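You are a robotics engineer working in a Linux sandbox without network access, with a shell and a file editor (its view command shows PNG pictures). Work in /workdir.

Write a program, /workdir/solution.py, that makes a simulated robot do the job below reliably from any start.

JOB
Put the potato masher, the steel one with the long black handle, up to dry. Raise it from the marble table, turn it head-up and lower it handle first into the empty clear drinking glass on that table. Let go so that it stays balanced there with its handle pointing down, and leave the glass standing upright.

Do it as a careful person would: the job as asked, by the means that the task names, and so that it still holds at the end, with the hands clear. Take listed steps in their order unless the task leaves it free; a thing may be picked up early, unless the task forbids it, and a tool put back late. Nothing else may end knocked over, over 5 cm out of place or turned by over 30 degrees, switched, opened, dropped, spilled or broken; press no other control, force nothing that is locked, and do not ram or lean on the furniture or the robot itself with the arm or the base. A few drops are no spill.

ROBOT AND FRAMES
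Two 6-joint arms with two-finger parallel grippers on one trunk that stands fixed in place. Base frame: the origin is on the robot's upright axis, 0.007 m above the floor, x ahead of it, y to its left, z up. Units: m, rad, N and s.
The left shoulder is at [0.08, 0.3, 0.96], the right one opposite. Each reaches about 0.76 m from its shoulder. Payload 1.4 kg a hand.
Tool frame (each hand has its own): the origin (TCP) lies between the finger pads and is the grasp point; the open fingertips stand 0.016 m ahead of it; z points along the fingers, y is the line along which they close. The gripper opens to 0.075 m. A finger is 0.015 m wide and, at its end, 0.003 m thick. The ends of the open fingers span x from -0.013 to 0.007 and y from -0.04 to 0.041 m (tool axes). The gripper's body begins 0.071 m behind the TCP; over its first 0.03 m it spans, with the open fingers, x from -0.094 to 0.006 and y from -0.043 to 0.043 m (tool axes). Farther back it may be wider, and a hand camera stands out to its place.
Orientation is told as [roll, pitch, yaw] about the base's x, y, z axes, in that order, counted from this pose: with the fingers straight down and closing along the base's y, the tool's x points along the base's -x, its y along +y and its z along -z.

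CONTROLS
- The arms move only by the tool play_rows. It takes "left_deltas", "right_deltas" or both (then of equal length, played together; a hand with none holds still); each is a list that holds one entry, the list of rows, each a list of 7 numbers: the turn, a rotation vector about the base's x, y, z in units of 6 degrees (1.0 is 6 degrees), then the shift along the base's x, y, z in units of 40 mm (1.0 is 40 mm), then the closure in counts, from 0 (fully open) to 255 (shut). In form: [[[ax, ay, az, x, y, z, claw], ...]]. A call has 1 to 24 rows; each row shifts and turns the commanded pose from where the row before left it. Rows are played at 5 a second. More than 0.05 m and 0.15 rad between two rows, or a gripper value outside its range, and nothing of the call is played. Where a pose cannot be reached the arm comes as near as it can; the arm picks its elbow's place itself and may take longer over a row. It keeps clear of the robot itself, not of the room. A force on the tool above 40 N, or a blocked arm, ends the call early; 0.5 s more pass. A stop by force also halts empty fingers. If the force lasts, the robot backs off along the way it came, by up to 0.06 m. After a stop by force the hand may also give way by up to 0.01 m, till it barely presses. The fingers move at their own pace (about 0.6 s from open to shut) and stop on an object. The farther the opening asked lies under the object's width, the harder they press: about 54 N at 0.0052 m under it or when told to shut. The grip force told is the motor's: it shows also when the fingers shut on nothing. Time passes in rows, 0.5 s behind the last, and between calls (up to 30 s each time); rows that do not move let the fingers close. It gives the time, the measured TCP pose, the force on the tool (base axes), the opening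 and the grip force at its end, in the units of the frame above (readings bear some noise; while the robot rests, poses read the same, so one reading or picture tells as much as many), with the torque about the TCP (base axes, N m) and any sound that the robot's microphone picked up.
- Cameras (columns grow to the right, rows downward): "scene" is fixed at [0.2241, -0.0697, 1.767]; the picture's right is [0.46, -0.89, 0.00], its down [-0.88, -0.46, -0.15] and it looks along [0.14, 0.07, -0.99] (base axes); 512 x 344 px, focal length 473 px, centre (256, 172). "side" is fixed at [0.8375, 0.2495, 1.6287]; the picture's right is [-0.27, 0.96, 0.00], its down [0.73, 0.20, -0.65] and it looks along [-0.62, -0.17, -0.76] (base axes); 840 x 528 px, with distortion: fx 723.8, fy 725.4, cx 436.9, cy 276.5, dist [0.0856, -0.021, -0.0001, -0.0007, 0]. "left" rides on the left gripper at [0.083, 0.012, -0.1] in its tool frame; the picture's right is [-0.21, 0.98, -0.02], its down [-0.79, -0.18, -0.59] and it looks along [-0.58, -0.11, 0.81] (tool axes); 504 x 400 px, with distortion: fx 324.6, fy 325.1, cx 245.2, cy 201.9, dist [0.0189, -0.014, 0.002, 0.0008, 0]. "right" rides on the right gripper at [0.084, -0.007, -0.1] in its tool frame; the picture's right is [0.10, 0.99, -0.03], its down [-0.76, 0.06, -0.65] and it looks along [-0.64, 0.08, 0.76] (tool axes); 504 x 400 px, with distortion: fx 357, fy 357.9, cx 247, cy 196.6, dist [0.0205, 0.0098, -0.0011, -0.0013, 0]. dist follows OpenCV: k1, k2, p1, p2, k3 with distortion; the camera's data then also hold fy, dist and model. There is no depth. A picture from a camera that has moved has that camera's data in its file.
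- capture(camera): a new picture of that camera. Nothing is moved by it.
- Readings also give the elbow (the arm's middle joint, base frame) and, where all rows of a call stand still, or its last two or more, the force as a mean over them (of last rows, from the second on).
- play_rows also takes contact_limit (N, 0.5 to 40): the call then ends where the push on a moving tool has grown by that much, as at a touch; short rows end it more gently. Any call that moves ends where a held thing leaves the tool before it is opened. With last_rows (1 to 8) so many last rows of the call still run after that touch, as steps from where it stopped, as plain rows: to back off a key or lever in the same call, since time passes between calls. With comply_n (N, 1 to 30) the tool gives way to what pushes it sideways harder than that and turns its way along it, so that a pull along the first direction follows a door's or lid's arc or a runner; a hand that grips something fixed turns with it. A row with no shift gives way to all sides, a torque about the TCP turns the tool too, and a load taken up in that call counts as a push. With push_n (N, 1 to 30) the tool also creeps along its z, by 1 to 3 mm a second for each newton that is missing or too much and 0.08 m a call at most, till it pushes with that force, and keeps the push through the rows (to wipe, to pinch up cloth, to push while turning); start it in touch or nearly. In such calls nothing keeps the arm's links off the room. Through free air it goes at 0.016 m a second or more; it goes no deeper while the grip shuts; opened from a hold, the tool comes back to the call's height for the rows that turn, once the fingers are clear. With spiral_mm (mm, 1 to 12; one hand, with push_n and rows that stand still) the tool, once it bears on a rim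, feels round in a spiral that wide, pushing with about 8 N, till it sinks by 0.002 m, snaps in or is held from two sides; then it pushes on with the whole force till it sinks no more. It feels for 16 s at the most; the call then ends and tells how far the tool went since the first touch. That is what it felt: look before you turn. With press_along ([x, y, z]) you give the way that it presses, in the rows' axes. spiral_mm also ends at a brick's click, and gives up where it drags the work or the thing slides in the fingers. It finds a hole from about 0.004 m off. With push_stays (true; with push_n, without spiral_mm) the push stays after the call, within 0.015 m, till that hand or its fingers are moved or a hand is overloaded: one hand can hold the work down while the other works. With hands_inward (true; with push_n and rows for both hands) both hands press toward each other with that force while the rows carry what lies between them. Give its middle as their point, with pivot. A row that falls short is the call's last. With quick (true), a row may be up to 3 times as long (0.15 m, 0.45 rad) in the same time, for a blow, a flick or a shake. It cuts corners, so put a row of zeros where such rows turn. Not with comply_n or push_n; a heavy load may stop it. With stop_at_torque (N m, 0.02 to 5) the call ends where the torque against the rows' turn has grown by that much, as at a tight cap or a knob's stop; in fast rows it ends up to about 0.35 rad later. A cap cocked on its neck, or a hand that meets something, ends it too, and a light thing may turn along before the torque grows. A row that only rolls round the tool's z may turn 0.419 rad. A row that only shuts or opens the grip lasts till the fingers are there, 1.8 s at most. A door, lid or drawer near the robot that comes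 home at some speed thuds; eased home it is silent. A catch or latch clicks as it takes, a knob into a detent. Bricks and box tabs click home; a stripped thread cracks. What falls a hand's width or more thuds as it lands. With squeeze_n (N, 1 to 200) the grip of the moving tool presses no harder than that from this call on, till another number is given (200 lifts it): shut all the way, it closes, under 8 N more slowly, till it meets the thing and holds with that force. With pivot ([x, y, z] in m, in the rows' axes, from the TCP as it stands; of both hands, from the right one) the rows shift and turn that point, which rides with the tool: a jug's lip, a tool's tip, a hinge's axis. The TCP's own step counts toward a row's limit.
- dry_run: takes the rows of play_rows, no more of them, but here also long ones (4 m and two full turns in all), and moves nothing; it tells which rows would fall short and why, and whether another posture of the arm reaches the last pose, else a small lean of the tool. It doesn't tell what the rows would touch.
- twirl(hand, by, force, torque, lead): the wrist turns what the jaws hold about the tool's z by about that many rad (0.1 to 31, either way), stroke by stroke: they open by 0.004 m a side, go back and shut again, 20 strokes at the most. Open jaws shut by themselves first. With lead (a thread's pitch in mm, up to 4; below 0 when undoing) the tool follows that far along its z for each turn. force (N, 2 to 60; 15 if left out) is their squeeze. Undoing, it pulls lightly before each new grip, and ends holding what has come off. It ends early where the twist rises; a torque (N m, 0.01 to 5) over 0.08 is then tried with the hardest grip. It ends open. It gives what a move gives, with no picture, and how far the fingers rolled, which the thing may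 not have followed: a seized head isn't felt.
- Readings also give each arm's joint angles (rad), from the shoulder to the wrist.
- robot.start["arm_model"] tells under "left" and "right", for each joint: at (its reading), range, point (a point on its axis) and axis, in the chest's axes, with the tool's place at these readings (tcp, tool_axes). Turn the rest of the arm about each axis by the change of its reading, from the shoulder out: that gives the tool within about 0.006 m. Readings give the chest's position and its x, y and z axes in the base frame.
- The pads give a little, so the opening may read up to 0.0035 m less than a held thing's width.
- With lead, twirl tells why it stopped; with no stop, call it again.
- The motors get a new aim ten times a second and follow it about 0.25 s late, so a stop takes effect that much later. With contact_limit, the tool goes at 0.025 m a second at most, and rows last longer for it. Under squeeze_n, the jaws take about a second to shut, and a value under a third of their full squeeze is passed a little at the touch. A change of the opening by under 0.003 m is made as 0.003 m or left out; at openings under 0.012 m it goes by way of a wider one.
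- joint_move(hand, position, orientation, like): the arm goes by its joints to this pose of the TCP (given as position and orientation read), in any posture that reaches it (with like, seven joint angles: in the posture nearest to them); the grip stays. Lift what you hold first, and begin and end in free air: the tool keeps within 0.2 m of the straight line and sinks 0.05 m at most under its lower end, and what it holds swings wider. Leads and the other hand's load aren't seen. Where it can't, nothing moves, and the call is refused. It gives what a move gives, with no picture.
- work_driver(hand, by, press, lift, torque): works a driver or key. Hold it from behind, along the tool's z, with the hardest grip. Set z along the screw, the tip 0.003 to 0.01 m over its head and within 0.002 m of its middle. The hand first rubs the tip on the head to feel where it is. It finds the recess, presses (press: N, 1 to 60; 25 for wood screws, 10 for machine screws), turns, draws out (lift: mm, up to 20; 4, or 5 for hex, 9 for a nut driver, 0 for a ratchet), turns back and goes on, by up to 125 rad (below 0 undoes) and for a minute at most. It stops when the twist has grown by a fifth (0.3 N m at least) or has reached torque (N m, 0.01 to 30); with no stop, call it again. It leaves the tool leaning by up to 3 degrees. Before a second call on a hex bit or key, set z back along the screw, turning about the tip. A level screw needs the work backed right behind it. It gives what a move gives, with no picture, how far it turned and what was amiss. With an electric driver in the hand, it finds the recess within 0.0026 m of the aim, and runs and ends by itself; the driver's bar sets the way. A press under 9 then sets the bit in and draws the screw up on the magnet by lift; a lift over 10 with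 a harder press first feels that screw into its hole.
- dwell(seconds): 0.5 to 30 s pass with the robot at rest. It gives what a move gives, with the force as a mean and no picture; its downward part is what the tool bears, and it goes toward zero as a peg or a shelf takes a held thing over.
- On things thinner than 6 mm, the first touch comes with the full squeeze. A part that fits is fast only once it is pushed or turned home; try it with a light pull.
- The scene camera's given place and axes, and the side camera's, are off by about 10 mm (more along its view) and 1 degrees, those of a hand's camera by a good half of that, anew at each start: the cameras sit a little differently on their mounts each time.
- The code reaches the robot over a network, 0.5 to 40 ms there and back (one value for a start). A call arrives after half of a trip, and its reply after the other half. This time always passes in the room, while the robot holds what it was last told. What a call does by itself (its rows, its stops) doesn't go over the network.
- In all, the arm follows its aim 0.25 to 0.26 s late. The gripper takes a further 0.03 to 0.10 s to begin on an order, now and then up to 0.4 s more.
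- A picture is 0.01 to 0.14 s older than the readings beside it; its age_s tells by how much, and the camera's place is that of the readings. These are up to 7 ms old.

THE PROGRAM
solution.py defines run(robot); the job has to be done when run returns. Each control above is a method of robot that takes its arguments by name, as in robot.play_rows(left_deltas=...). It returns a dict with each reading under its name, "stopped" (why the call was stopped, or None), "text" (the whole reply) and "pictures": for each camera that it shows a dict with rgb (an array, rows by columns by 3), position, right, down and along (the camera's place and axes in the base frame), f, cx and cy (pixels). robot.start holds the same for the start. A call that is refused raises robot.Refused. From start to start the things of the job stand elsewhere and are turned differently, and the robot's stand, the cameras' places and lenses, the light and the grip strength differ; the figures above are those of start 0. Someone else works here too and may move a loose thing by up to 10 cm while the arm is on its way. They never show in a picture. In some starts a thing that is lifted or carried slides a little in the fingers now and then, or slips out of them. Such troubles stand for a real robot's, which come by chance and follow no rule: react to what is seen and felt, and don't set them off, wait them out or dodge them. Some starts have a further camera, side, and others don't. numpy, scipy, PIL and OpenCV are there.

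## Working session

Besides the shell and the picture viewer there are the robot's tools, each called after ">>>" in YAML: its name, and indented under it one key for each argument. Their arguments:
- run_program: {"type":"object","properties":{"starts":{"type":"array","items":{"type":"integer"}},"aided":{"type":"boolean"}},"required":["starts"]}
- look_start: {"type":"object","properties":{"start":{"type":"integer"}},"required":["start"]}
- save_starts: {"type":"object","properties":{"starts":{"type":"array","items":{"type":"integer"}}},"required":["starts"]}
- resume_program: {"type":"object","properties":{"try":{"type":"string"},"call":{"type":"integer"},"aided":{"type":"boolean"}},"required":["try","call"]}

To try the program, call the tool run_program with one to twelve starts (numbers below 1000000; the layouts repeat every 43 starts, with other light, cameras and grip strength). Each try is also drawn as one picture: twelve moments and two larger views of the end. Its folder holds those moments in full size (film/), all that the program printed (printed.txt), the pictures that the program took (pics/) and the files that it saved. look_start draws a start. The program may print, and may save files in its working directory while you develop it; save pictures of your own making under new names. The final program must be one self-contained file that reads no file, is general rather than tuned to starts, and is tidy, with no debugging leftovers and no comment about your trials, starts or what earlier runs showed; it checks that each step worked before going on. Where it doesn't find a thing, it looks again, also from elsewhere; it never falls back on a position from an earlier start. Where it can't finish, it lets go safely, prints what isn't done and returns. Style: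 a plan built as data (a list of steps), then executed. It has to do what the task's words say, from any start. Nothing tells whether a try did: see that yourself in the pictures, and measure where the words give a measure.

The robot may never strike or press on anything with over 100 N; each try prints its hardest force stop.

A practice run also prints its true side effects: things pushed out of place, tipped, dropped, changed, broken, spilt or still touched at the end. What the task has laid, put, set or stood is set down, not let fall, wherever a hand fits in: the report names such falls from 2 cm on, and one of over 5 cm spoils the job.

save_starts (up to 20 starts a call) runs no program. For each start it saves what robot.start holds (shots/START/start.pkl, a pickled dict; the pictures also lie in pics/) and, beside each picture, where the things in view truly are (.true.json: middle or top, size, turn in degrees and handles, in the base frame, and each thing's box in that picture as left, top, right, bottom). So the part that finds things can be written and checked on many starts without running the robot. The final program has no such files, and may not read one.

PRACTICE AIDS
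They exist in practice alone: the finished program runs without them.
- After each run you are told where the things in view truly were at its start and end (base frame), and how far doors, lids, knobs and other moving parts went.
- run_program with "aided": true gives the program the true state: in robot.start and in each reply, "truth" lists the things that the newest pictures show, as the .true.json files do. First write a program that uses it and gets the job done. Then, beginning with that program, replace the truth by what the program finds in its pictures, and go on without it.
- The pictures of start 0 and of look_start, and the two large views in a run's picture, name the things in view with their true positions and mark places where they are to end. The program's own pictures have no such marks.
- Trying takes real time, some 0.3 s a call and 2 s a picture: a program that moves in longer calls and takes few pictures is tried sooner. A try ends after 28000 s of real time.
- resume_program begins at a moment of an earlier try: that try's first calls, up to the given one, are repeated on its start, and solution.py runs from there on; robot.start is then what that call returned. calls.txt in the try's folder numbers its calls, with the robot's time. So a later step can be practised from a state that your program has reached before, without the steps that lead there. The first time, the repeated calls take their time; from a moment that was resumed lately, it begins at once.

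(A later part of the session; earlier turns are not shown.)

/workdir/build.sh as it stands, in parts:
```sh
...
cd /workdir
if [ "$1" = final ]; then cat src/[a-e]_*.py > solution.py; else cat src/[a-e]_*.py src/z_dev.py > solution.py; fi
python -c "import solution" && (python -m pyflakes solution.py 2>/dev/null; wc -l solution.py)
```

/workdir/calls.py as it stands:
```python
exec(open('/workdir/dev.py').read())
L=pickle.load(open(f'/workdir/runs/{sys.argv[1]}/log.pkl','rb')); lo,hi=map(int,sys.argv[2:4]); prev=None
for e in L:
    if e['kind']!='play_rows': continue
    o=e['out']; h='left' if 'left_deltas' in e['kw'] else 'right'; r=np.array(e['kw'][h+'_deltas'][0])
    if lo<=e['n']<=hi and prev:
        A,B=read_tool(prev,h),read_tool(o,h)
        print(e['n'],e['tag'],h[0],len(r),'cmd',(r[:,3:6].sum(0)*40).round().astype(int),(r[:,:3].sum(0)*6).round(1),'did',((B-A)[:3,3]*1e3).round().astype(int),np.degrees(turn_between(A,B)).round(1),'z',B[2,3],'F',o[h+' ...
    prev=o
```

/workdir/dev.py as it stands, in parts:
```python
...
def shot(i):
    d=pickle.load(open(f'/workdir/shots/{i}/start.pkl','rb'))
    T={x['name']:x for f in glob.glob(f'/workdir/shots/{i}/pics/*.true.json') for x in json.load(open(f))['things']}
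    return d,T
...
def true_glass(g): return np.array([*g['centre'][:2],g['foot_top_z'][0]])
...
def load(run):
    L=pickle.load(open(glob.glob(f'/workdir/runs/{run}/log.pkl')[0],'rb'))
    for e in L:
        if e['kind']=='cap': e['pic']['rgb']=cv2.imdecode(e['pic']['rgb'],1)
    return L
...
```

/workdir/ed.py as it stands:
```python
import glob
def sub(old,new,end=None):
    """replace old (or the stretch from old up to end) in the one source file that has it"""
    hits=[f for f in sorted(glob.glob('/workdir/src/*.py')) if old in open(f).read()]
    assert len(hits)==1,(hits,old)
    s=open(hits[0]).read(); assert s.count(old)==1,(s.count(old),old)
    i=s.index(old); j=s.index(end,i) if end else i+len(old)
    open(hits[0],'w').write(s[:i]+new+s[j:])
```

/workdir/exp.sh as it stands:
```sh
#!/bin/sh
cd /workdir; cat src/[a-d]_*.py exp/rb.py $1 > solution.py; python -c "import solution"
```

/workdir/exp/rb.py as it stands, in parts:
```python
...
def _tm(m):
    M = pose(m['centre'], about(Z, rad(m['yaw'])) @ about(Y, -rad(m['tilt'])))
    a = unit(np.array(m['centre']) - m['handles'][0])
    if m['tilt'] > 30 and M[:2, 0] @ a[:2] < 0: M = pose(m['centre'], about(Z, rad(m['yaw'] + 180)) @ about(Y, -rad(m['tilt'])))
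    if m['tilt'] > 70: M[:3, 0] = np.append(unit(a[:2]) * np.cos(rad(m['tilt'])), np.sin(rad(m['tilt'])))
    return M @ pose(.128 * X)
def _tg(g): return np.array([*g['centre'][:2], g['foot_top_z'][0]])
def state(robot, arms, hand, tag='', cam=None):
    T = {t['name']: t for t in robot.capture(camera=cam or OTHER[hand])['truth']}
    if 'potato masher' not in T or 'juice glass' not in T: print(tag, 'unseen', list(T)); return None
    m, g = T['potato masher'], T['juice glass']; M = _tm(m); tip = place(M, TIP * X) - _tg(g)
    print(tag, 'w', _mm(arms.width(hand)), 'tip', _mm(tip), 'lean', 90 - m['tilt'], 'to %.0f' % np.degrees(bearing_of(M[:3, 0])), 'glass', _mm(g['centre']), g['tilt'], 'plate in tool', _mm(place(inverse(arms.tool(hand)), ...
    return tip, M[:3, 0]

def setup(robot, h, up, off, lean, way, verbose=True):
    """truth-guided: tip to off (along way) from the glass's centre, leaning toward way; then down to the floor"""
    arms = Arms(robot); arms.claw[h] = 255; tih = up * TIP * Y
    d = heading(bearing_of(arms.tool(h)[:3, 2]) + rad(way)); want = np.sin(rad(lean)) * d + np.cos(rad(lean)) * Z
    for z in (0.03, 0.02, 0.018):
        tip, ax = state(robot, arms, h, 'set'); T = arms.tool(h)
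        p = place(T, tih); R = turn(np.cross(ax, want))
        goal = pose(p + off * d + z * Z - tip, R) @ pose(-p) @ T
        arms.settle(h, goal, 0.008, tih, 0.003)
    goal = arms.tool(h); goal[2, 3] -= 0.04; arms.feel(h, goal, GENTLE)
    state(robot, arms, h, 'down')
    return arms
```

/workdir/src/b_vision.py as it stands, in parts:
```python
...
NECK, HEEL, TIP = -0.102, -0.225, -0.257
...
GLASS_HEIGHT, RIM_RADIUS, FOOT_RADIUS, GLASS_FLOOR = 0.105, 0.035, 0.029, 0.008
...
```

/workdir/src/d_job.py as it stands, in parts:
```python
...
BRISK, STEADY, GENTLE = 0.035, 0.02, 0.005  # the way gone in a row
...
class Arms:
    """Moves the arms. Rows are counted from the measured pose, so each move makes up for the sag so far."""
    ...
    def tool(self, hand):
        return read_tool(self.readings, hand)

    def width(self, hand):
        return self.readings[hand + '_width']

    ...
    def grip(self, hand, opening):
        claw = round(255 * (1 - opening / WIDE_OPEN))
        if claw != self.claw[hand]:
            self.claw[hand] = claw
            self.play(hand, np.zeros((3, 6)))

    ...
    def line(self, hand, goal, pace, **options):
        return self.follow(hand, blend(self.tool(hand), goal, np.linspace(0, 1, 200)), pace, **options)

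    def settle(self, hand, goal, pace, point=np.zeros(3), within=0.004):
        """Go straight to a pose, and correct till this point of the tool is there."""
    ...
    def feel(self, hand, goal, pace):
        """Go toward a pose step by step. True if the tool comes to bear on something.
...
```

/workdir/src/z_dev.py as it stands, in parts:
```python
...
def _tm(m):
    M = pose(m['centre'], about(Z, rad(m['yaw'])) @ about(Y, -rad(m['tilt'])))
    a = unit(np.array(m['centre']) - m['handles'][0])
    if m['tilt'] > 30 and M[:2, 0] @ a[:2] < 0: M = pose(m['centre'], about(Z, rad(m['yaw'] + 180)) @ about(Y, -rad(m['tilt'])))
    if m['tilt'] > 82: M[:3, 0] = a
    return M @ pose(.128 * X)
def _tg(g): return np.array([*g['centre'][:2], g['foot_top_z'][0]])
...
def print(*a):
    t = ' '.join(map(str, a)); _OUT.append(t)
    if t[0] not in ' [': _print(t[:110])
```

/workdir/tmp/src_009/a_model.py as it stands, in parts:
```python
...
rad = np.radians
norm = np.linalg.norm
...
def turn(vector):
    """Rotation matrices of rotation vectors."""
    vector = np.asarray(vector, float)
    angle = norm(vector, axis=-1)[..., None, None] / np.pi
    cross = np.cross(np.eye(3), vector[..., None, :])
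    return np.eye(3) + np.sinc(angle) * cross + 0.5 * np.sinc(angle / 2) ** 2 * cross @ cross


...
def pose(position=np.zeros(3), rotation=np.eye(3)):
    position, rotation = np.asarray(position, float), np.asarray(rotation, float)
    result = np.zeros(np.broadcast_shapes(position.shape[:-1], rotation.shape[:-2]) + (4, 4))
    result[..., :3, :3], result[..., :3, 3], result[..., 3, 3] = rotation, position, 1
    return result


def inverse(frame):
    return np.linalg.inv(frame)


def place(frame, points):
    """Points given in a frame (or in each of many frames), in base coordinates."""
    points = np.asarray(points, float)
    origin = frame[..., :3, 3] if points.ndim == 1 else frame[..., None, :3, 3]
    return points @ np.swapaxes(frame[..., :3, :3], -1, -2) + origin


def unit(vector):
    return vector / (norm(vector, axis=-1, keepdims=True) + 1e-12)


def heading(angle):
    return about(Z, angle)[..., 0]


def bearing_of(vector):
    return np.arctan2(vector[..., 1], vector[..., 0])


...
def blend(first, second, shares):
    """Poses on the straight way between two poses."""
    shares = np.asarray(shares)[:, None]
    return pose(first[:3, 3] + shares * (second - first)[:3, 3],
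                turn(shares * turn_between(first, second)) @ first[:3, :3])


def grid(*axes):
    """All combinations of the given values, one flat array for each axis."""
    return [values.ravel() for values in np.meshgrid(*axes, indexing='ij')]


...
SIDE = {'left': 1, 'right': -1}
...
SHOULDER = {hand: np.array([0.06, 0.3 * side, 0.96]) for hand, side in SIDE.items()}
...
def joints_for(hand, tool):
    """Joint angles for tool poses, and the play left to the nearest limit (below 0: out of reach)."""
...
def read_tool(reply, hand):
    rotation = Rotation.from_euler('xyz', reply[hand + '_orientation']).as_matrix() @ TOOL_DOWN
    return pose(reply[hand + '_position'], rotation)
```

```bash
cd /workdir && cat > tmp/t4.py <<'EOF'
exec(open('/workdir/dev.py').read())
def best(hand, glass, up, sides, lean=25):
    swing, entry, side = grid(rad([0, -20, 20, -40, 40,-60,60]), rad([0, 8, 15]), rad(sides))
    outward = bearing_of(glass - SHOULDER[hand])
    ahead, lean_way = heading(outward + swing), heading(outward + swing + side)
    upright = np.stack([np.cross(up * Z, ahead), up * Z + 0 * ahead, ahead], -1)
    reaching, leaning = entry[:, None] * np.cross(heading(outward), Z), rad(lean) * np.cross(Z, lean_way)
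    tips = [(GLASS_HEIGHT + 0.05) * Z, 0.04 * Z, 0.008*Z - 0.022 * lean_way]
    tilts = turn([reaching, reaching / 2, leaning])
    routes = np.array([pose(glass + tip - TIP * tilt[..., 2], tilt @ upright) for tip, tilt in zip(tips, tilts)])
    routes=np.concatenate([routes,routes[-1:]@pose(-.07*Z)])
    p=joints_for(hand, routes)[1]
    return p.min(0).max(), p[:2].min(0).max()
for i in range(33):
    d,T=shot(i); g=true_glass(T['juice glass']); row=[]
    for hand in SIDE:
        row.append('%s r=%.2f'%(hand[0],norm((g-SHOULDER[hand])[:2])))
        up=1
        row.append(' '.join('%5.2f'%best(hand,g,up,s)[0] for s in ([0],[90],[-90],[180]))+' | %5.2f'%best(hand,g,up,[0])[1])
    print('%2d'%i,g[:2],*row)
EOF
python tmp/t4.py
```

```text
 0 [ 0.416 -0.058] l r=0.50  0.48  0.38  0.05 -1.01 |  0.49 r r=0.43  0.49  0.30  0.05 -1.42 |  0.49
 1 [ 0.539 -0.138] l r=0.65  0.08  0.49  0.05 -0.37 |  0.52 r r=0.51  0.49  0.40  0.05 -1.00 |  0.49
 2 [ 0.485 -0.061] l r=0.56  0.49  0.49  0.05 -0.76 |  0.51 r r=0.49  0.49  0.40  0.05 -1.07 |  0.49
 3 [0.531 0.11 ] l r=0.51  0.49  0.37  0.05 -1.01 |  0.49 r r=0.62  0.33  0.48  0.05 -0.49 |  0.51
 4 [ 0.629 -0.173] l r=0.74 -0.79  0.32  0.05 -0.10 |  0.49 r r=0.58  0.49  0.49  0.05 -0.68 |  0.51
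 5 [ 0.582 -0.201] l r=0.72 -0.62  0.48  0.05 -0.17 |  0.51 r r=0.53  0.49  0.40  0.05 -0.90 |  0.49
 6 [ 0.476 -0.173] l r=0.63  0.24  0.49  0.05 -0.45 |  0.52 r r=0.43  0.49  0.38  0.05 -1.36 |  0.49
 7 [ 0.571 -0.057] l r=0.62  0.33  0.49  0.05 -0.49 |  0.51 r r=0.57  0.49  0.48  0.05 -0.75 |  0.50
 8 [ 0.507 -0.146] l r=0.63  0.25  0.49  0.05 -0.45 |  0.50 r r=0.47  0.49  0.36  0.05 -1.16 |  0.49
 9 [ 0.635 -0.103] l r=0.70 -0.45  0.48  0.05 -0.23 |  0.52 r r=0.61  0.35  0.49  0.05 -0.55 |  0.51
10 [ 0.6  -0.05] l r=0.64  0.15  0.49  0.05 -0.40 |  0.51 r r=0.60  0.49  0.49  0.05 -0.62 |  0.51
11 [ 0.499 -0.238] l r=0.69 -0.37  0.43  0.05 -0.24 |  0.52 r r=0.44  0.49  0.38  0.05 -1.31 |  0.49
12 [0.543 0.041] l r=0.55  0.49  0.43  0.05 -0.83 |  0.49 r r=0.59  0.49  0.49  0.05 -0.65 |  0.51
13 [0.637 0.031] l r=0.64  0.18  0.49  0.05 -0.42 |  0.52 r r=0.67 -0.26  0.49  0.05 -0.28 |  0.52
14 [ 0.461 -0.02 ] l r=0.51  0.49  0.45  0.05 -0.94 |  0.49 r r=0.49  0.49  0.42  0.05 -1.05 |  0.49
15 [ 0.499 -0.031] l r=0.55  0.49  0.47  0.05 -0.80 |  0.49 r r=0.51  0.49  0.42  0.05 -0.95 |  0.49
16 [ 0.461 -0.119] l r=0.58  0.49  0.49  0.05 -0.70 |  0.51 r r=0.44  0.49  0.30  0.05 -1.37 |  0.49
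17 [0.691 0.137] l r=0.65  0.04  0.49  0.05 -0.36 |  0.52 r r=0.77 -1.06 -0.02  0.05 -0.03 |  0.41
18 [ 0.719 -0.103] l r=0.77 -1.10 -0.26  0.05 -0.07 |  0.37 r r=0.69 -0.27  0.49  0.05 -0.25 |  0.52
19 [ 0.452 -0.051] l r=0.53  0.49  0.47  0.05 -0.88 |  0.49 r r=0.46  0.49  0.40  0.05 -1.18 |  0.49
20 [ 0.583 -0.045] l r=0.63  0.31  0.49  0.05 -0.48 |  0.51 r r=0.58  0.49  0.49  0.05 -0.68 |  0.51
21 [0.718 0.1  ] l r=0.69 -0.30  0.49  0.05 -0.25 |  0.52 r r=0.77 -1.10 -0.14  0.05 -0.07 |  0.38
22 [ 0.681 -0.055] l r=0.72 -0.54  0.48  0.05 -0.20 |  0.51 r r=0.67 -0.26  0.49  0.05 -0.28 |  0.52
23 [ 0.47  -0.136] l r=0.60  0.42  0.49  0.05 -0.59 |  0.51 r r=0.44  0.49  0.41  0.05 -1.31 |  0.49
24 [ 0.598 -0.113] l r=0.68 -0.26  0.49  0.05 -0.26 |  0.52 r r=0.57  0.49  0.49  0.05 -0.70 |  0.51
25 [ 0.534 -0.25 ] l r=0.73 -0.65  0.45  0.05 -0.16 |  0.51 r r=0.48  0.49  0.35  0.05 -1.15 |  0.49
26 [0.563 0.031] l r=0.57  0.49  0.49  0.05 -0.72 |  0.51 r r=0.60  0.42  0.49  0.05 -0.59 |  0.51
27 [ 0.582 -0.16 ] l r=0.70 -0.35  0.48  0.05 -0.24 |  0.52 r r=0.54  0.49  0.43  0.05 -0.86 |  0.49
28 [0.703 0.071] l r=0.68 -0.26  0.49  0.05 -0.25 |  0.52 r r=0.74 -0.81  0.29  0.05 -0.09 |  0.49
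29 [ 0.511 -0.206] l r=0.68 -0.26  0.49  0.05 -0.26 |  0.52 r r=0.46  0.49  0.34  0.05 -1.24 |  0.49
30 [ 0.52 -0.16] l r=0.65  0.03  0.49  0.05 -0.36 |  0.52 r r=0.48  0.49  0.40  0.05 -1.10 |  0.49
31 [ 0.634 -0.131] l r=0.72 -0.57  0.48  0.05 -0.19 |  0.51 r r=0.60  0.47  0.49  0.05 -0.61 |  0.51
32 [ 0.695 -0.13 ] l r=0.77 -1.07 -0.02  0.05 -0.04 |  0.41 r r=0.66 -0.26  0.49  0.05 -0.32 |  0.52
```

```bash
cd /workdir && sed -i "s/tip, ax = state(robot, arms, h, 'set')/tip, ax = state(robot, arms, h, None)/; s/    print(tag, 'w'/    state.plate = place(inverse(arms.tool(hand)), M[:3, 3])\n    if tag is not None: print(tag, 'w'/" exp/rb.py && cat >> exp/rb.py <<'EOF'

def regrasp(robot, arms, h, ref):
    for _ in range(2):
        if state(robot, arms, h, None) is None or norm(state.plate) > .08: return False
        arms.settle(h, arms.tool(h) @ pose(state.plate - ref), 0.005, within=0.002)
    arms.grip(h, 0.02); arms.grip(h, 0)
    return arms.width(h) > 0.001
EOF
cat > exp/r3.py <<'EOF'
def run(robot):
    h = 'left'; up = np.sign(read_tool(robot.start, h)[2, 1])
    for off, lean in [(-.02, 22), (-.02, 18), (-.014, 16), (-.02, 14), (0, 10), (-.02, 8)]:
        arms = setup(robot, h, up, off, lean, 90 * up); ref = state.plate
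        for o in (0.075,):
            arms.grip(h, o); state(robot, arms, h)
        if not regrasp(robot, arms, h, ref): break
EOF
./exp.sh exp/r3.py
```

```text
(no output)
```

>>> resume_program:
  try: "010_start17"
  call: 108
  aided: true

```text
start 17: the program ran to its end; ended at 219 s after 101 calls; force stops 0; side effects: juice glass tipped; juice glass was pushed out of place; picture: runs/013_start17/film.png
truly, at the start (base frame, m): potato masher middle [0.48, -0.122, 0.77], turned 156.0 degrees; juice glass middle [0.691, 0.137, 0.81], turned -99.0 degrees; ladle middle [0.334, -0.32, 0.801], turned 55.0 degrees
truly, at the end (base frame, m): potato masher middle [0.744, 0.094, 0.772], turned -74.0 degrees; juice glass middle [0.715, 0.19, 0.789], turned -154.0 degrees; ladle middle [0.334, -0.32, 0.801], turned 55.0 degrees
down w 2 tip [  1 -11  46] lean 8 to -86 glass [691 137 810] 0 plate in tool [-30  15   2] 
 w 75 tip [ -4 -16   9] lean 7 to -79 glass [690 137 810] 0 plate in tool [-19  50  -1] 
down w 2 tip [ -1 -14  41] lean 8 to -81 glass [690 137 810] 0 plate in tool [-27  15   3] 
 w 75 tip [ -1 -14   4] lean 7 to -85 glass [690 137 810] 0 plate in tool [-19  52  -1] 
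down w 2 tip [ -2 -20  33] lean 7 to -81 glass [690 137 810] 0 plate in tool [-23  17   2] 
 w 75 tip [  0 -19  -1] lean 5 to -90 glass [690 138 810] 0 plate in tool [-23  53  -1] 
down w 2 tip [ -1 -25  -2] lean 11 to -87 glass [688 243 816] 16 plate in tool [-38  19  -3] 
 w 75 tip [ -1 -18  -1] lean 16 to -85 glass [689 240 817] 19 plate in tool [-21   1   1]
```

```bash
cd /workdir && python - <<'EOF'
s=open('exp/rb.py').read()
i=s.index("    if m['tilt'] > 30 and"); j=s.index("    return M @ pose(.128")
s=s[:i]+"    M[:3, 0] = a\n"+s[j:]
s=s.replace("90 - m['tilt'], 'to","round(np.degrees(np.arccos(M[2, 0]))), 'to")
open('exp/rb.py','w').write(s)
s=open('src/z_dev.py').read()
i=s.index("    if m['tilt'] > 30 and"); j=s.index("    return M @ pose(.128")
s=s[:i]+"    if abs(a[2]) > 0.3: M[:3, 0] = a\n"+s[j:]
open('src/z_dev.py','w').write(s)
EOF
./exp.sh exp/r3.py
```

```text
(no output)
```

>>> resume_program:
  try: "010_start17"
  call: 108
  aided: true

```text
start 17: the program ran to its end; ended at 227 s after 109 calls; force stops 0; side effects: juice glass was pushed out of place; picture: runs/014_start17/film.png
truly, at the start (base frame, m): potato masher middle [0.48, -0.122, 0.77], turned 156.0 degrees; juice glass middle [0.691, 0.137, 0.81], turned -99.0 degrees; ladle middle [0.334, -0.32, 0.801], turned 55.0 degrees
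truly, at the end (base frame, m): potato masher middle [0.781, 0.123, 0.881], turned -43.0 degrees; juice glass middle [0.756, 0.146, 0.81], turned -168.0 degrees; ladle middle [0.334, -0.32, 0.801], turned 55.0 degrees
down w 2 tip [-2 22 49] lean 23 to -86 glass [691 137 810] 0 plate in tool [ 6 14  2] 
 w 75 tip [-2 10  8] lean 17 to -84 glass [691 137 810] 0 plate in tool [ 5 48  2] 
down w 2 tip [ 8 14  7] lean 16 to -96 glass [689 144 810] 0 plate in tool [ 9 13 -3] 
 w 75 tip [ 4 19  8] lean 21 to -85 glass [689 144 810] 0 plate in tool [29 17  7] 
down w 2 tip [10 13  8] lean 16 to -96 glass [712 150 810] 0 plate in tool [ 8 13 -4] 
 w 75 tip [ 1 18  8] lean 21 to -81 glass [712 150 810] 0 plate in tool [28 19  8] 
down w 2 tip [-1 16 14] lean 14 to -83 glass [756 146 810] 0 plate in tool [12 15  2] 
 w 75 tip [-17  16   7] lean 26 to -42 glass [756 146 810] 0 plate in tool [38 44 58]
```

```bash
cd /workdir && python calls.py 010_start28 68 78; python calls.py 010_start22 68 80;  python calls.py 010_start21 187 197; cat > tmp/t5.py <<'EOF'
exec(open('/workdir/dev.py').read())
def lags(run):
    L=pickle.load(open(f'/workdir/runs/{run}/log.pkl','rb'))
    d,_=shot(int(run.split('start')[1])); cmd={h:read_tool(d,h) for h in SIDE}; prev={h:joints_for(h,cmd[h])[0] for h in SIDE}; R=[]
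    for e in L:
        if e['kind']!='play_rows': continue
        o=e['out']; h='left' if 'left_deltas' in e['kw'] else 'right'
        for r in np.array(e['kw'][h+'_deltas'][0]):
            cmd[h]=pose(cmd[h][:3,3]+r[3:6]*.04,turn(r[:3]*rad(6))@cmd[h][:3,:3])
        if o['stopped'] or 'reach' in o['text']: break
        q=joints_for(h,read_tool(o,h))[0]; qc=joints_for(h,cmd[h])[0]
        R.append((e['n'],e['tag'],h,np.degrees(q-prev[h]),np.degrees(qc-q),(cmd[h]-read_tool(o,h))[:3,3]*1e3)); prev[h]=q
    return R
if __name__=='__main__':
    np.set_printoptions(formatter={'float':lambda x:'%5.1f'%x})
    for r in lags(sys.argv[1]):
        if r[2]==sys.argv[2] and int(sys.argv[3])<=r[0]<=int(sys.argv[4]): print(r[0],r[1][:5],'dq',r[3],'lag',r[4],r[5])
EOF
python tmp/t5.py 010_start28 left 19 128
```

```text
69 centre l 4 cmd [ 30 -25  -2] [0.  0.1 0. ] did [ 25 -20   7] [-0.5 -1.  -0.2] z 1.185 F [-8.7, 3.3, -4.9] w 0.0024 
70 centre l 2 cmd [ 6 -7 -6] [0.6 1.8 0.3] did [ 5 -8 -4] [0.7 1.5 0.2] z 1.1809 F [-10.5, 4.2, -5.4] w 0.0024 
71 enter l 1 cmd [  0   0 -10] [-0.  0.  0.] did [ 0  0 -6] [0. 0. 0.] z 1.175 F [0.8, -0.5, 0.7] w 0.0024 
72 enter l 1 cmd [  0   0 -10] [-0.  0.  0.] did [  1   1 -11] [0.1 0.3 0.1] z 1.1644 F [4.9, -2.0, 2.8] w 0.0024 
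73 enter l 1 cmd [  0   0 -10] [-0.  0.  0.] did [ 0 -2 -9] [-0.1 -0.2 -0.1] z 1.1559 F [7.7, -2.4, 1.9] w 0.0024 
74 enter l 1 cmd [  0   0 -10] [-0.  0.  0.] did [  0   1 -12] [-0.   0.4  0. ] z 1.1434 F [5.2, -2.0, 1.6] w 0.0024 
75 enter l 1 cmd [  0   0 -10] [-0.  0.  0.] did [  0   1 -10] [0.  0.1 0. ] z 1.1331 F [-6.3, 3.6, -1.9] w 0.0024 
76 enter l 1 cmd [  0   0 -10] [-0.  0.  0.] did [ 0  1 -3] [-0.2 -0.6  0.1] z 1.1301 F [6.1, -3.0, 1.8] w 0.0024 
77 enter l 1 cmd [0 0 4] [ 0. -0. -0.] did [ 0 -1 -2] [ 0.1  0.2 -0.1] z 1.128 F [-10.9, 4.4, -3.1] w 0.0024 
78 centre l 6 cmd [ 0  0 51] [0. 0. 0.] did [ 1 -1 48] [ 0.1  0.2 -0. ] z 1.1759 F [-5.2, 2.6, -2.1] w 0.0024 
68 centre r 1 cmd [-3 -3  5] [ 0.3  0.1 -0.3] did [ 0 -1 -5] [ 0.   1.2 -0.3] z 1.1674 F [-2.5, -1.2, -3.9] w 0.0024 
69 centre r 2 cmd [-2 -2 10] [ 0.2 -1.1  0.1] did [-2 -2  8] [ 0.2 -0.6 -0. ] z 1.175 F [12.4, 6.1, 2.1] w 0.0024 
70 enter r 1 cmd [ 0  0 -9] [ 0. -0.  0.] did [ 1  0 -9] [-0.1  0.3  0. ] z 1.1656 F [7.1, 3.9, 1.3] w 0.0024 
71 enter r 1 cmd [ 0  0 -9] [ 0. -0.  0.] did [ -1   1 -10] [0. 0. 0.] z 1.1555 F [8.1, 4.1, 0.2] w 0.0024 
72 enter r 1 cmd [ 0  0 -9] [ 0. -0.  0.] did [ -1   0 -10] [0. 0. 0.] z 1.1456 F [8.1, 4.2, -0.3] w 0.0024 
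73 enter r 1 cmd [ 0  0 -9] [ 0. -0.  0.] did [ 0 -1 -8] [0. 0. 0.] z 1.1373 F [7.1, 3.7, -0.1] w 0.0024 
74 enter r 1 cmd [ 0  0 -9] [ 0. -0.  0.] did [ 0  0 -6] [ 0.1 -0.4 -0. ] z 1.1318 F [6.3, 3.5, 0.3] w 0.0024 
75 enter r 1 cmd [ 0  0 -9] [ 0. -0.  0.] did [-1  0 -6] [ 0.2 -0.5 -0. ] z 1.1259 F [5.2, 2.5, -0.1] w 0.0024 
76 enter r 1 cmd [ 0  0 -9] [ 0. -0.  0.] did [-1  0 -5] [ 0.3 -0.5 -0. ] z 1.1205 F [2.8, 0.9, 0.1] w 0.0024 
77 enter r 1 cmd [ 0  0 -9] [ 0. -0.  0.] did [-1 -1 -8] [-0.1  0.2  0.1] z 1.1122 F [-1.5, 0.2, -0.7] w 0.0024 
78 enter r 1 cmd [ 0  0 -9] [ 0. -0.  0.] did [-1  0 -1] [ 0.4 -0.8 -0.1] z 1.1112 F [1.2, 0.9, 0.8] w 0.0024 
79 enter r 1 cmd [0 0 5] [-0.  0. -0.] did [0 0 0] [-0.1  0.2  0. ] z 1.111 F [-3.8, -1.6, -1.5] w 0.0024 
80 centre r 7 cmd [ 0  0 66] [0. 0. 0.] did [ 6  2 45] [-0.7  1.3  0.1] z 1.1557 F [-2.1, -1.3, -4.9] w 0.0024 
187 centre l 1 cmd [-4  1  5] [-0.4 -0.5 -0.2] did [-1  0 -5] [-0.2  0.5 -0.1] z 1.1757 F [7.0, -1.6, 0.1] w 0.0024 
188 centre l 2 cmd [-3  0 10] [-0.3 -1.  -0.1] did [-3  0  8] [-0.1 -0.9 -0.1] z 1.184 F [3.6, -0.6, -1.6] w 0.0024 
189 enter l 1 cmd [ 1  0 -9] [ 0.1  0.3 -0. ] did [ 0  1 -4] [-0.  -0.1  0.1] z 1.1801 F [3.5, -0.9, 0.4] w 0.0024 
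190 enter l 1 cmd [ 1  0 -9] [ 0.1  0.3 -0. ] did [ 0 -1 -6] [0.  0.1 0. ] z 1.1744 F [5.4, -1.0, 0.5] w 0.0024 
191 enter l 1 cmd [ 1  0 -9] [ 0.1  0.3 -0. ] did [-1  1 -3] [-0.1  0.  -0.1] z 1.1711 F [0.8, 0.3, -0.3] w 0.0024 
192 enter l 1 cmd [-1  0  4] [-0.  -0.1  0. ] did [ 0 -1  0] [-0.  -0.1  0.1] z 1.1715 F [-0.4, 0.2, -0.7] w 0.0024 
193 enter r 20 cmd [-272 -536  -35] [-58.   20.9 -21.1] did [-270 -537  -28] [-60.8  18.1  -9.6] z 1.0285 F [2.4, -2.6, 2.7] w 0.0745 
194 enter l 20 cmd [-173 -248 -131] [ 61.2  -6.  -39.2] did [-178 -245 -123] [ 57.4  -7.1 -43.6] z 1.0487 F [-6.6, 4.1, -3.8] w 0.0024 
195 enter l 19 cmd [-184  -82 -217] [ 42.2 -13.3 -41.2] did [-185  -85 -207] [ 37.6 -12.2 -45.7] z 0.8416 F [-0.2, -0.2, 0.4] w 0.0024 
196 enter l 1 cmd [ 0  0 -5] [0. 0. 0.] did [-2  2 -5] [ 0.5  0.4 -0. ] z 0.8362 F [-2.5, 3.9, 1.0] w 0.0024 
197 enter l 1 cmd [ 0  0 -5] [0. 0. 0.] did [ 0  0 -4] [-0.1 -0.1  0. ] z 0.8321 F [1.1, 0.5, 0.4] w 0.0024 
20 take dq [  2.0   6.4  -5.6  -0.3   0.2   0.0] lag [  0.1   1.0  -0.5  -0.3   0.0   0.0] [  1.3   0.2  -6.3]
21 take dq [ -0.0   0.3  -0.0  -0.6   0.0  -0.0] lag [  0.1   1.2  -0.1  -0.5  -0.0   0.1] [  0.1   1.1  -9.0]
22 take dq [ -0.0   0.8   0.1  -1.0  -0.0   0.1] lag [  0.2   0.8   0.1  -0.3   0.0   0.0] [ -0.4   2.0  -6.8]
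23 take dq [  0.0   0.4  -0.1  -0.5  -0.0  -0.0] lag [  0.1   0.8   0.4  -0.6   0.0   0.1] [ -1.5   2.5  -8.5]
24 take dq [ -0.0   0.4   0.2  -0.7   0.0  -0.1] lag [  0.2   0.8   0.5  -0.6  -0.0   0.2] [ -1.7   2.9  -9.2]
25 take dq [  0.0   0.7   0.1  -0.9   0.0   0.0] lag [  0.1   0.6   0.6  -0.4  -0.1   0.1] [ -2.7   3.1  -7.9]
26 take dq [ -0.0   0.3  -0.1  -0.2   0.0  -0.0] lag [  0.2   0.8   0.9  -0.9  -0.1   0.2] [ -2.9   3.5 -10.6]
27 take dq [  0.0   0.0   0.0  -0.0  -0.0   0.0] lag [  0.1   1.3   1.1  -1.6  -0.1   0.1] [ -3.0   3.3 -15.1]
28 take dq [ -0.0  -0.0  -0.1   0.1   0.0  -0.0] lag [  0.2   0.8   1.0  -1.0  -0.1   0.1] [ -3.0   3.5 -11.1]
29 take dq [  0.0   0.1   0.1  -0.3  -0.4   0.2] lag [  0.1   0.7   0.9  -0.7   0.3  -0.0] [ -2.8   4.5 -10.0]
30 take dq [ -0.1  -0.8  -1.4   5.2   0.2  -0.5] lag [  0.2  -1.8   0.2  -0.4   0.2   0.5] [  6.3  -0.6  15.7]
31 take dq [  0.1  -2.1  -1.1   1.2   0.1   0.8] lag [  0.2  -1.9  -0.2  -0.9  -0.2   0.2] [  8.8  -3.5  18.8]
32 upend dq [ 10.4 -19.7   1.6 -20.1 -11.2  63.2] lag [ -0.0  -1.3   0.0  -1.6  -0.2  -0.1] [  1.6  -1.8  17.7]
33 upend dq [ -0.4   7.6 -14.8 -18.8  -6.4  55.5] lag [ -0.2   0.4  -1.3  -1.6  -0.3   0.7] [  0.6  -3.4  13.1]
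34 upend dq [ -0.9  -0.3   8.0 -10.6   2.0   1.8] lag [ -0.2  -1.7   0.0  -1.8   0.5   0.8] [ -6.4   1.7  27.2]
35 upend dq [ -0.1  -2.3   1.2   0.0   1.1   0.1] lag [ -0.1  -1.4  -0.2  -1.9   0.2   0.6] [ -5.6   1.6  25.0]
39 centr dq [  0.1 -10.2  15.4  -4.9  -0.1   0.0] lag [  0.2  -1.3   0.1  -2.5  -0.1   0.6] [ -4.2   4.2  23.6]
41 centr dq [  0.1   8.9 -14.1   3.3   0.0   0.1] lag [  0.1   0.1  -1.1  -1.0  -0.1   0.5] [ -0.1   0.5  12.8]
42 centr dq [ -0.1   1.1  -1.1   1.6   0.0  -0.1] lag [  0.0   0.3  -1.2  -1.1  -0.0   0.5] [  0.7  -0.1  12.1]
45 centr dq [  1.9  -7.7  13.5  -4.4  -1.7   0.0] lag [  0.2  -1.2  -0.2  -2.0  -0.4   0.4] [ -3.5   3.2  23.7]
46 centr dq [  0.4  -1.1   0.2  -0.6  -0.8   0.1] lag [  0.1  -1.4   0.2  -2.2   0.0   0.4] [ -5.0   3.6  23.0]
48 centr dq [ -2.0   7.2 -11.9   3.4   2.2  -0.0] lag [ -0.2   0.2  -1.4  -1.0   0.4   0.5] [ -0.3  -0.7  13.8]
52 centr dq [  3.0  -5.7  10.1  -3.1  -2.7   0.0] lag [  0.2  -1.3  -0.3  -1.9  -0.3   0.3] [ -4.5   2.9  24.5]
53 centr dq [  0.2  -1.2   0.2  -0.4  -0.5  -0.0] lag [  0.3  -1.4   0.2  -2.2  -0.5   0.2] [ -5.1   4.1  23.0]
55 centr dq [ -2.8   5.3  -8.7   2.2   2.4   0.0] lag [ -0.2   0.1  -1.2  -1.1   0.4   0.4] [ -1.1  -1.0  13.9]
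56 centr dq [ -0.0   7.4 -10.8   5.4   0.4  -0.1] lag [ -0.3   0.4  -1.8  -0.3   0.7   0.2] [ -0.5  -1.7  11.9]
59 centr dq [  3.0  -5.8  11.1  -3.7  -2.6   0.0] lag [ -0.0  -1.6   0.1  -1.6   0.0   0.0] [ -5.9   1.9  24.5]
60 centr dq [  0.1  -1.5   0.7  -0.5  -0.5  -0.0] lag [  0.2  -1.8   0.5  -2.2  -0.2  -0.1] [ -6.3   4.1  25.1]
62 centr dq [ -2.8   5.3 -10.0   3.1   2.6  -0.1] lag [ -0.2   0.2  -1.0  -1.4   0.4   0.2] [ -0.9  -1.1  13.0]
63 centr dq [ -0.3   1.9  -1.1   0.3   0.6   0.0] lag [ -0.2   0.2  -1.6  -0.7   0.3   0.3] [ -0.8  -1.8  14.5]
66 centr dq [  0.7  -8.9  16.2  -6.2  -0.4  -0.0] lag [  0.3  -1.5  -0.5  -1.2  -0.5   0.2] [ -4.6   3.6  26.6]
67 centr dq [  0.5  -1.3  -0.1   0.1  -0.8   0.0] lag [  0.2  -1.6   0.0  -1.6  -0.5   0.2] [ -5.6   3.8  24.1]
69 centr dq [ -0.9   8.4 -14.1   4.6   0.7  -0.0] lag [ -0.1   0.1  -1.7  -0.4   0.1   0.3] [ -0.9  -0.9  14.7]
70 centr dq [ -0.6   2.3  -4.4   3.8   0.9   0.1] lag [ -0.0   0.4  -2.1  -0.0   0.1   0.1] [  0.4  -0.1  12.8]
71 enter dq [  0.0  -0.0   1.4  -1.4  -0.0  -0.0] lag [ -0.0   0.1  -0.7  -1.0   0.1   0.1] [  0.0   0.0   9.0]
72 enter dq [  0.1  -0.0   2.1  -1.9   0.0  -0.0] lag [ -0.1  -0.0  -0.4  -1.5   0.1   0.1] [ -0.7  -1.0   9.8]
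73 enter dq [ -0.1  -0.0   2.1  -2.3   0.0   0.0] lag [  0.0  -0.1  -0.3  -1.4   0.0   0.1] [ -0.1   0.7   8.6]
74 enter dq [  0.1  -0.0   2.4  -2.0  -0.1  -0.2] lag [ -0.0   0.0  -0.6  -1.5   0.1   0.3] [ -0.0   0.0  11.4]
75 enter dq [  0.0   0.0   2.2  -2.1  -0.0  -0.0] lag [ -0.1   0.1  -0.9  -1.4   0.1   0.3] [  0.4  -0.5  11.9]
76 enter dq [  0.0   0.2   1.0  -1.8   0.1   0.1] lag [ -0.1   0.2  -0.1  -1.6   0.0   0.2] [  0.2  -0.9   5.2]
77 enter dq [ -0.0   0.1   0.2  -0.1  -0.1  -0.0] lag [ -0.0   0.0  -1.0  -0.7   0.1   0.2] [  0.3  -0.2  11.3]
78 centr dq [ -0.0   0.1 -11.3  11.4   0.0  -0.0] lag [ -0.0   0.1  -1.6  -0.4   0.1   0.2] [ -0.4   0.3  14.4]
81 centr dq [  1.1  -9.1  16.1  -5.6  -0.8   0.0] lag [  0.1  -1.8   0.1  -1.7  -0.3   0.2] [ -5.8   3.0  25.2]
82 centr dq [  0.1  -1.7   1.2  -0.7  -0.5   0.1] lag [  0.2  -1.5   0.1  -1.9  -0.2   0.0] [ -5.4   3.4  24.3]
84 centr dq [ -1.0   9.1 -16.1   5.4   0.8  -0.3] lag [ -0.1   0.1  -0.8  -1.2   0.3   0.3] [ -0.5  -0.2  10.8]
85 centr dq [ -0.1   1.7  -1.1   1.1   0.4   0.0] lag [ -0.2   0.1  -0.9  -1.4   0.4   0.4] [ -0.9  -1.3  12.2]
88 centr dq [  3.4  -4.7   9.5  -3.6  -3.1  -0.0] lag [  0.2  -1.5   0.1  -1.9  -0.3   0.3] [ -4.6   3.4  24.1]
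89 centr dq [  0.3  -1.2   0.3   0.1  -0.6   0.0] lag [  0.3  -1.6   0.3  -2.3  -0.4   0.3] [ -5.3   4.6  25.6]
91 centr dq [ -3.3   3.9  -7.8   1.9   3.0   0.0] lag [ -0.2   0.2  -1.5  -0.8   0.3   0.5] [ -0.6  -0.7  13.7]
92 centr dq [ -0.5   1.8  -2.1   1.5   0.9  -0.0] lag [ -0.1   0.3  -1.3  -0.7   0.2   0.5] [  0.0  -0.7  11.2]
93 enter dq [  0.0  -0.0   1.6  -1.5  -0.0  -0.0] lag [ -0.1   0.0  -0.3  -1.6   0.2   0.5] [ -0.5  -0.7   9.0]
94 enter dq [ -0.0   0.0   2.4  -2.1   0.0  -0.0] lag [ -0.1  -0.2  -0.2  -1.9   0.1   0.5] [ -1.0  -0.2  12.0]
95 enter dq [ -0.1  -0.0   2.1  -2.0   0.1  -0.0] lag [ -0.0  -0.2   0.0  -2.1   0.1   0.6] [ -0.8   0.1  11.1]
96 enter dq [  0.0   0.0   2.1  -2.2  -0.0   0.0] lag [ -0.1  -0.1  -0.0  -2.0   0.1   0.6] [ -0.7  -0.2  10.3]
97 enter dq [ -0.0  -0.0   2.1  -2.3   0.0   0.0] lag [ -0.0   0.0  -0.2  -1.8   0.0   0.5] [ -0.0  -0.2   9.1]
98 enter dq [  0.0  -0.0   2.2  -2.2  -0.0   0.0] lag [ -0.0   0.3  -0.6  -1.7   0.0   0.6] [  0.9  -0.7   8.9]
99 enter dq [ -0.0   0.4   1.0  -1.6   0.0   0.0] lag [ -0.0   0.2   0.1  -2.0   0.0   0.5] [  0.3  -0.3   5.7]
100 enter dq [ -0.0   0.4   1.6  -1.8   0.0  -0.0] lag [ -0.0   0.2  -0.0  -2.1  -0.0   0.6] [  0.3  -0.2   7.3]
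101 enter dq [  0.0   0.4   1.4  -1.8  -0.0   0.0] lag [ -0.0   0.2  -0.0  -2.2   0.0   0.6] [  0.3  -0.6   6.8]
102 enter dq [ -0.0   0.2   1.6  -2.0   0.0   0.0] lag [  0.0   0.6  -0.4  -2.1  -0.0   0.6] [  1.4  -0.7   5.4]
103 enter dq [  0.0   0.9   0.8  -1.6  -0.0  -0.0] lag [ -0.0   0.3  -0.0  -2.2  -0.0   0.6] [  0.2  -0.7   6.7]
104 enter dq [ -0.0   0.4   1.3  -1.8   0.0  -0.0] lag [ -0.0   0.5  -0.2  -2.2  -0.1   0.6] [  1.0  -0.7   5.8]
110 enter dq [ -1.1  -0.1   2.2  -1.2  -0.1  -0.1] lag [ -0.1  -0.8  -0.1  -2.1  -0.2   0.8] [ -1.5  -0.5  19.4]
111 enter dq [ -0.0  -0.1  -0.1   0.0  -0.2   0.3] lag [ -0.1  -1.8   0.0  -2.0  -0.0   0.7] [ -3.9   0.4  29.7]
112 enter dq [ -0.1  -1.6   0.4  -0.4   0.1   0.1] lag [ -0.1  -1.2  -0.3  -1.5  -0.0   0.5] [ -2.8   0.2  23.1]
113 enter dq [  0.1   0.1  -0.0   0.1  -0.1  -0.0] lag [ -0.2  -0.9  -0.3  -1.2   0.1   0.4] [ -2.3  -0.6  17.5]
114 seat dq [  4.4   8.0 -22.9  25.4  -4.3 -10.4] lag [  0.2   0.9  -2.0  -0.4  -0.8  -0.2] [  4.0  -1.9   7.8]
115 seat dq [  0.3   2.7  -3.2   1.1  -1.1  -0.1] lag [  0.2   0.4  -1.4  -0.4  -1.1  -0.4] [  2.7  -1.2   8.6]
116 seat dq [  0.0   0.2   0.0   0.0  -0.1   0.0] lag [  0.2   0.3  -0.5  -1.4  -1.0  -0.4] [  2.4  -1.4   6.3]
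117 seat dq [ -0.0   0.0   0.6  -1.0   0.1  -0.1] lag [  0.2   0.3  -0.3  -1.3  -1.1  -0.3] [  2.3  -1.1   3.5]
118 seat dq [  0.0   0.0   0.7  -0.7  -0.1   0.0] lag [  0.2   0.4  -0.2  -1.6  -1.0  -0.3] [  2.4  -1.1   2.2]
119 seat dq [  0.0  -0.1   1.1  -1.1   0.0   0.0] lag [  0.2   0.6  -0.5  -1.4  -1.0  -0.3] [  2.8  -1.4   1.3]
120 seat dq [  0.0   0.5   0.1  -0.5  -0.0   0.0] lag [  0.2   0.3   0.2  -1.7  -1.0  -0.3] [  1.9  -1.0   1.9]
121 seat dq [ -0.0   0.1   1.5  -1.5   0.0  -0.0] lag [  0.2   0.4  -0.6  -1.2  -1.0  -0.3] [  2.7  -0.8   4.9]
122 seat dq [  0.1   0.3   0.3  -0.7  -0.1   0.0] lag [  0.2   0.3  -0.2  -1.4  -0.9  -0.3] [  1.9  -1.4   3.5]
123 seat dq [ -0.0   0.2   0.4  -0.8  -0.1   0.0] lag [  0.2   0.3   0.0  -1.4  -0.8  -0.4] [  1.7  -1.0   1.8]
124 seat dq [ -0.0   0.1   0.5  -1.5   0.1  -0.1] lag [  0.2   0.5   0.1  -0.8  -1.0  -0.3] [  1.3  -0.7  -3.6]
125 seat dq [  0.0   0.0   0.4  -0.8  -0.2   0.0] lag [  0.2   0.7   0.3  -0.8  -0.8  -0.3] [  1.2  -0.6  -8.2]
126 seat dq [  0.0  -0.0  -0.0   0.1  -0.0   0.0] lag [  0.2   0.4  -0.5   0.2  -0.8  -0.3] [  1.2  -0.8  -2.6]
127 relea dq [ -0.1   0.0  -0.1   0.1   0.2  -0.0] lag [  0.2   0.4  -0.4   0.1  -1.0  -0.3] [  1.4  -0.3  -2.8]
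128 relea dq [  0.2  -9.3  17.6  -7.3  -0.7  -0.1] lag [  0.2  -1.1   0.4  -0.1  -0.6  -0.1] [ -1.1   1.7   9.7]
```

```bash
cd /workdir && cat > tmp/e2.py <<'EOF'
import sys; sys.path.insert(0,'/workdir')
from ed import sub
sub('''        start = self.tool(hand)
        shift = (goal - start)[:3, 3]
''','''        start = self.tool(hand)
        length, ahead = norm((goal - start)[:3, 3]), unit((goal - start)[:3, 3])
        gone, lag, slack = 0, 0, 0.024
        while gone < length - pace / 2:
            tool = self.tool(hand)
            on_line, onward = blend(start, goal, np.array([gone, gone + pace]) / length)
            stopped = self.line(hand, onward @ inverse(on_line) @ blend(tool, on_line, [0.4])[0], BRISK)
            before, gone = gone, (self.tool(hand) - start)[:3, 3] @ ahead
            lag, slack = (0, 0.011) if gone - before > 0.35 * pace else (lag + pace + before - gone, slack)
            if stopped or lag > slack:
                self.line(hand, pose(-0.7 * lag * ahead) @ self.tool(hand), BRISK)
                return True
        return False


''','''# ---------------------------------------------------------------- the job''')
EOF
python tmp/e2.py; python - <<'EOF'
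s=open('/workdir/exp/rb.py').read()
i=s.index("def setup"); j=s.index("def regrasp")
s=s[:i]+'''def setup(robot, h, up, off, lean, way, cross=0):
    arms = Arms(robot); arms.claw[h] = 255; tih = up * TIP * Y
    d = heading(bearing_of(arms.tool(h)[:3, 2]) + rad(way)); want = np.sin(rad(lean)) * d + np.cos(rad(lean)) * Z
    for n in (4, 1):
        tip, ax = state(robot, arms, h, None); T = arms.tool(h)
        p = place(T, tih); R = turn(np.cross(ax, want))
        goal = pose(p + off * d + cross * np.cross(Z, d) + .03 * Z - tip, R) @ pose(-p) @ T
        for aim in blend(T, goal, np.linspace(0, 1, n + 1))[1:]: arms.settle(h, aim, 0.008, tih, 0.005)
    goal = arms.tool(h); goal[2, 3] -= 0.05; arms.feel(h, goal, GENTLE)
    state(robot, arms, h, 'down')
    return arms

'''+s[j:]
open('/workdir/exp/rb.py','w').write(s)
EOF
cat > exp/r4.py <<'EOF'
def run(robot):
    import json
    Q = json.load(open('/workdir/tmp/q.json')); off, lean, cross, openings = Q[0]; print(Q[0])
    try: json.dump(Q[1:], open('/workdir/tmp/q.json', 'w'))
    except Exception as e: print(e)
    h = 'left' if robot.start['left_width'] < .01 else 'right'; up = np.sign(read_tool(robot.start, h)[2, 1])
    arms = setup(robot, h, up, off / 1000, lean, 90 * up, cross / 1000); T = arms.tool(h)
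    for o in openings:
        arms.grip(h, o / 1000); state(robot, arms, h)
    arms.line(h, T @ pose(0.015 * X), 0.002); state(robot, arms, h, 'side')
    arms.line(h, T @ pose(0.015 * X - 0.05 * Z), GENTLE); state(robot, arms, h, 'back')
EOF
echo '[[-18,20,0,[6,10,16,24,40,75]],[-10,24,0,[6,10,16,24,40,75]],[-22,15,0,[6,10,16,24,40,75]],[-12,16,8,[6,10,16,24,40,75]],[-12,16,-8,[6,10,16,24,40,75]]]' > tmp/q.json; ./exp.sh exp/r4.py
```

```text
(no output)
```

>>> resume_program:
  try: "010_start17"
  call: 108
  aided: true

```text
start 17: the program ran to its end; ended at 173 s after 36 calls; force stops 0; side effects: none; picture: runs/015_start17/film.png
truly, at the start (base frame, m): potato masher middle [0.48, -0.122, 0.77], turned 156.0 degrees; juice glass middle [0.691, 0.137, 0.81], turned -99.0 degrees; ladle middle [0.334, -0.32, 0.801], turned 55.0 degrees
truly, at the end (base frame, m): potato masher middle [0.695, 0.108, 0.886], turned -85.0 degrees; juice glass middle [0.691, 0.137, 0.81], turned -99.0 degrees; ladle middle [0.334, -0.32, 0.801], turned 55.0 degrees
[-18, 20, 0, [6, 10, 16, 24, 40, 75]]
down w 2 tip [ 5 13  7] lean 17 to -90 glass [691 137 810] 0 plate in tool [ 0 13  1] 
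 w 5 tip [ 0 18  8] lean 21 to -85 glass [691 137 810] 0 plate in tool [12 14  3] 
 w 10 tip [ 0 18  8] lean 21 to -85 glass [691 137 810] 0 plate in tool [12 14  3] 
 w 16 tip [ 0 18  8] lean 21 to -85 glass [691 137 810] 0 plate in tool [13 14  3] 
 w 24 tip [ 0 18  8] lean 21 to -85 glass [691 137 810] 0 plate in tool [12 14  3] 
 w 40 tip [ 0 18  8] lean 21 to -85 glass [691 137 810] 0 plate in tool [13 14  3] 
 w 75 tip [ 0 18  8] lean 21 to -85 glass [691 137 810] 0 plate in tool [12 12  3] 
side w 75 tip [ 0 18  8] lean 21 to -85 glass [691 137 810] 0 plate in tool [11 11  4] 
back w 75 tip [ 0 18  8] lean 21 to -85 glass [691 137 810] 0 plate in tool [11 11  4]
```

```bash
cd /workdir && cat tmp/q.json; echo '[[-8,24,0,[6,10,16,75]],[-18,11,0,[6,10,16,24,75]],[-8,13,9,[6,10,16,24,75]],[-8,13,-9,[6,10,16,24,75]]]' > tmp/q.json
```

```text
[[-10, 24, 0, [6, 10, 16, 24, 40, 75]], [-22, 15, 0, [6, 10, 16, 24, 40, 75]], [-12, 16, 8, [6, 10, 16, 24, 40, 75]], [-12, 16, -8, [6, 10, 16, 24, 40, 75]]]
```

>>> resume_program:
  try: "010_start17"
  call: 108
  aided: true

```text
start 17: the program ran to its end; ended at 168 s after 28 calls; force stops 0; side effects: potato masher is still touched; picture: runs/016_start17/film.png
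truly, at the start (base frame, m): potato masher middle [0.48, -0.122, 0.77], turned 156.0 degrees; juice glass middle [0.691, 0.137, 0.81], turned -99.0 degrees; ladle middle [0.334, -0.32, 0.801], turned 55.0 degrees
truly, at the end (base frame, m): potato masher middle [0.697, 0.103, 0.897], turned -85.0 degrees; juice glass middle [0.69, 0.137, 0.81], turned -99.0 degrees; ladle middle [0.334, -0.32, 0.801], turned 55.0 degrees
[-8, 24, 0, [6, 10, 16, 75]]
down w 2 tip [-3  7 41] lean 18 to -79 glass [691 137 810] 0 plate in tool [ 2 15  6] 
 w 5 tip [ 4 -1 38] lean 16 to -84 glass [691 137 810] 0 plate in tool [ 1 16  5] 
 w 10 tip [ 4  2 37] lean 17 to -84 glass [691 137 810] 0 plate in tool [ 5 18  5] 
 w 16 tip [ 4  3 33] lean 17 to -84 glass [691 137 810] 0 plate in tool [ 5 21  5] 
 w 75 tip [ 3 18  9] lean 21 to -85 glass [690 137 811] 0 plate in tool [14 52  2] 
side w 75 tip [ 3 16 20] lean 23 to -86 glass [690 137 810] 0 plate in tool [14 51  3] 
back w 75 tip [ 3 16 20] lean 23 to -86 glass [690 137 810] 0 plate in tool [14 51  3]
```

>>> resume_program:
  try: "010_start17"
  call: 108
  aided: true

```text
start 17: the program ran to its end; ended at 170 s after 32 calls; force stops 0; side effects: none; picture: runs/017_start17/film.png
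truly, at the start (base frame, m): potato masher middle [0.48, -0.122, 0.77], turned 156.0 degrees; juice glass middle [0.691, 0.137, 0.81], turned -99.0 degrees; ladle middle [0.334, -0.32, 0.801], turned 55.0 degrees
truly, at the end (base frame, m): potato masher middle [0.715, 0.118, 0.886], turned -48.0 degrees; juice glass middle [0.69, 0.137, 0.81], turned -99.0 degrees; ladle middle [0.334, -0.32, 0.801], turned 55.0 degrees
[-18, 11, 0, [6, 10, 16, 24, 75]]
down w 2 tip [ 0 12  7] lean 9 to -79 glass [691 137 810] 0 plate in tool [-1 14  7] 
 w 5 tip [ 4 11  8] lean 14 to -90 glass [691 137 810] 0 plate in tool [20 16  2] 
 w 10 tip [ 2 14  8] lean 16 to -84 glass [691 137 810] 0 plate in tool [27 16  7] 
 w 16 tip [-6 18 10] lean 23 to -58 glass [691 137 811] 1 plate in tool [41 24 44] 
 w 24 tip [-8 18 11] lean 24 to -54 glass [691 137 811] 1 plate in tool [41 25 48] 
 w 75 tip [-10  16   9] lean 22 to -45 glass [691 137 811] 0 plate in tool [29 26 57] 
side w 75 tip [-6 16  8] lean 21 to -48 glass [690 137 810] 0 plate in tool [17 32 53] 
back w 75 tip [-6 16  8] lean 21 to -48 glass [690 137 810] 0 plate in tool [10  8 99]
```

>>> resume_program:
  try: "010_start17"
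  call: 108
  aided: true

```text
start 17: the program ran to its end; ended at 171 s after 32 calls; force stops 0; side effects: none; picture: runs/018_start17/film.png
truly, at the start (base frame, m): potato masher middle [0.48, -0.122, 0.77], turned 156.0 degrees; juice glass middle [0.691, 0.137, 0.81], turned -99.0 degrees; ladle middle [0.334, -0.32, 0.801], turned 55.0 degrees
truly, at the end (base frame, m): potato masher middle [0.702, 0.109, 0.886], turned -79.0 degrees; juice glass middle [0.691, 0.137, 0.81], turned -100.0 degrees; ladle middle [0.334, -0.32, 0.801], turned 55.0 degrees
[-8, 13, 9, [6, 10, 16, 24, 75]]
down w 2 tip [14  6  7] lean 12 to -90 glass [691 137 810] 0 plate in tool [ 3 14  2] 
 w 6 tip [ 7 15  8] lean 19 to -85 glass [691 137 810] 0 plate in tool [22 17  2] 
 w 10 tip [ 1 18  9] lean 21 to -76 glass [691 137 810] 0 plate in tool [26 20 10] 
 w 16 tip [ 0 16  7] lean 20 to -75 glass [691 137 810] 0 plate in tool [24 17 11] 
 w 24 tip [ 3 16  7] lean 20 to -80 glass [691 137 810] 0 plate in tool [24 17  6] 
 w 75 tip [-1 18  8] lean 22 to -76 glass [691 137 810] 0 plate in tool [28 18  9] 
side w 75 tip [-1 18  8] lean 22 to -76 glass [691 137 810] 0 plate in tool [17 29 10] 
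back w 75 tip [-1 18  8] lean 22 to -76 glass [691 137 810] 0 plate in tool [10  6 43]
```

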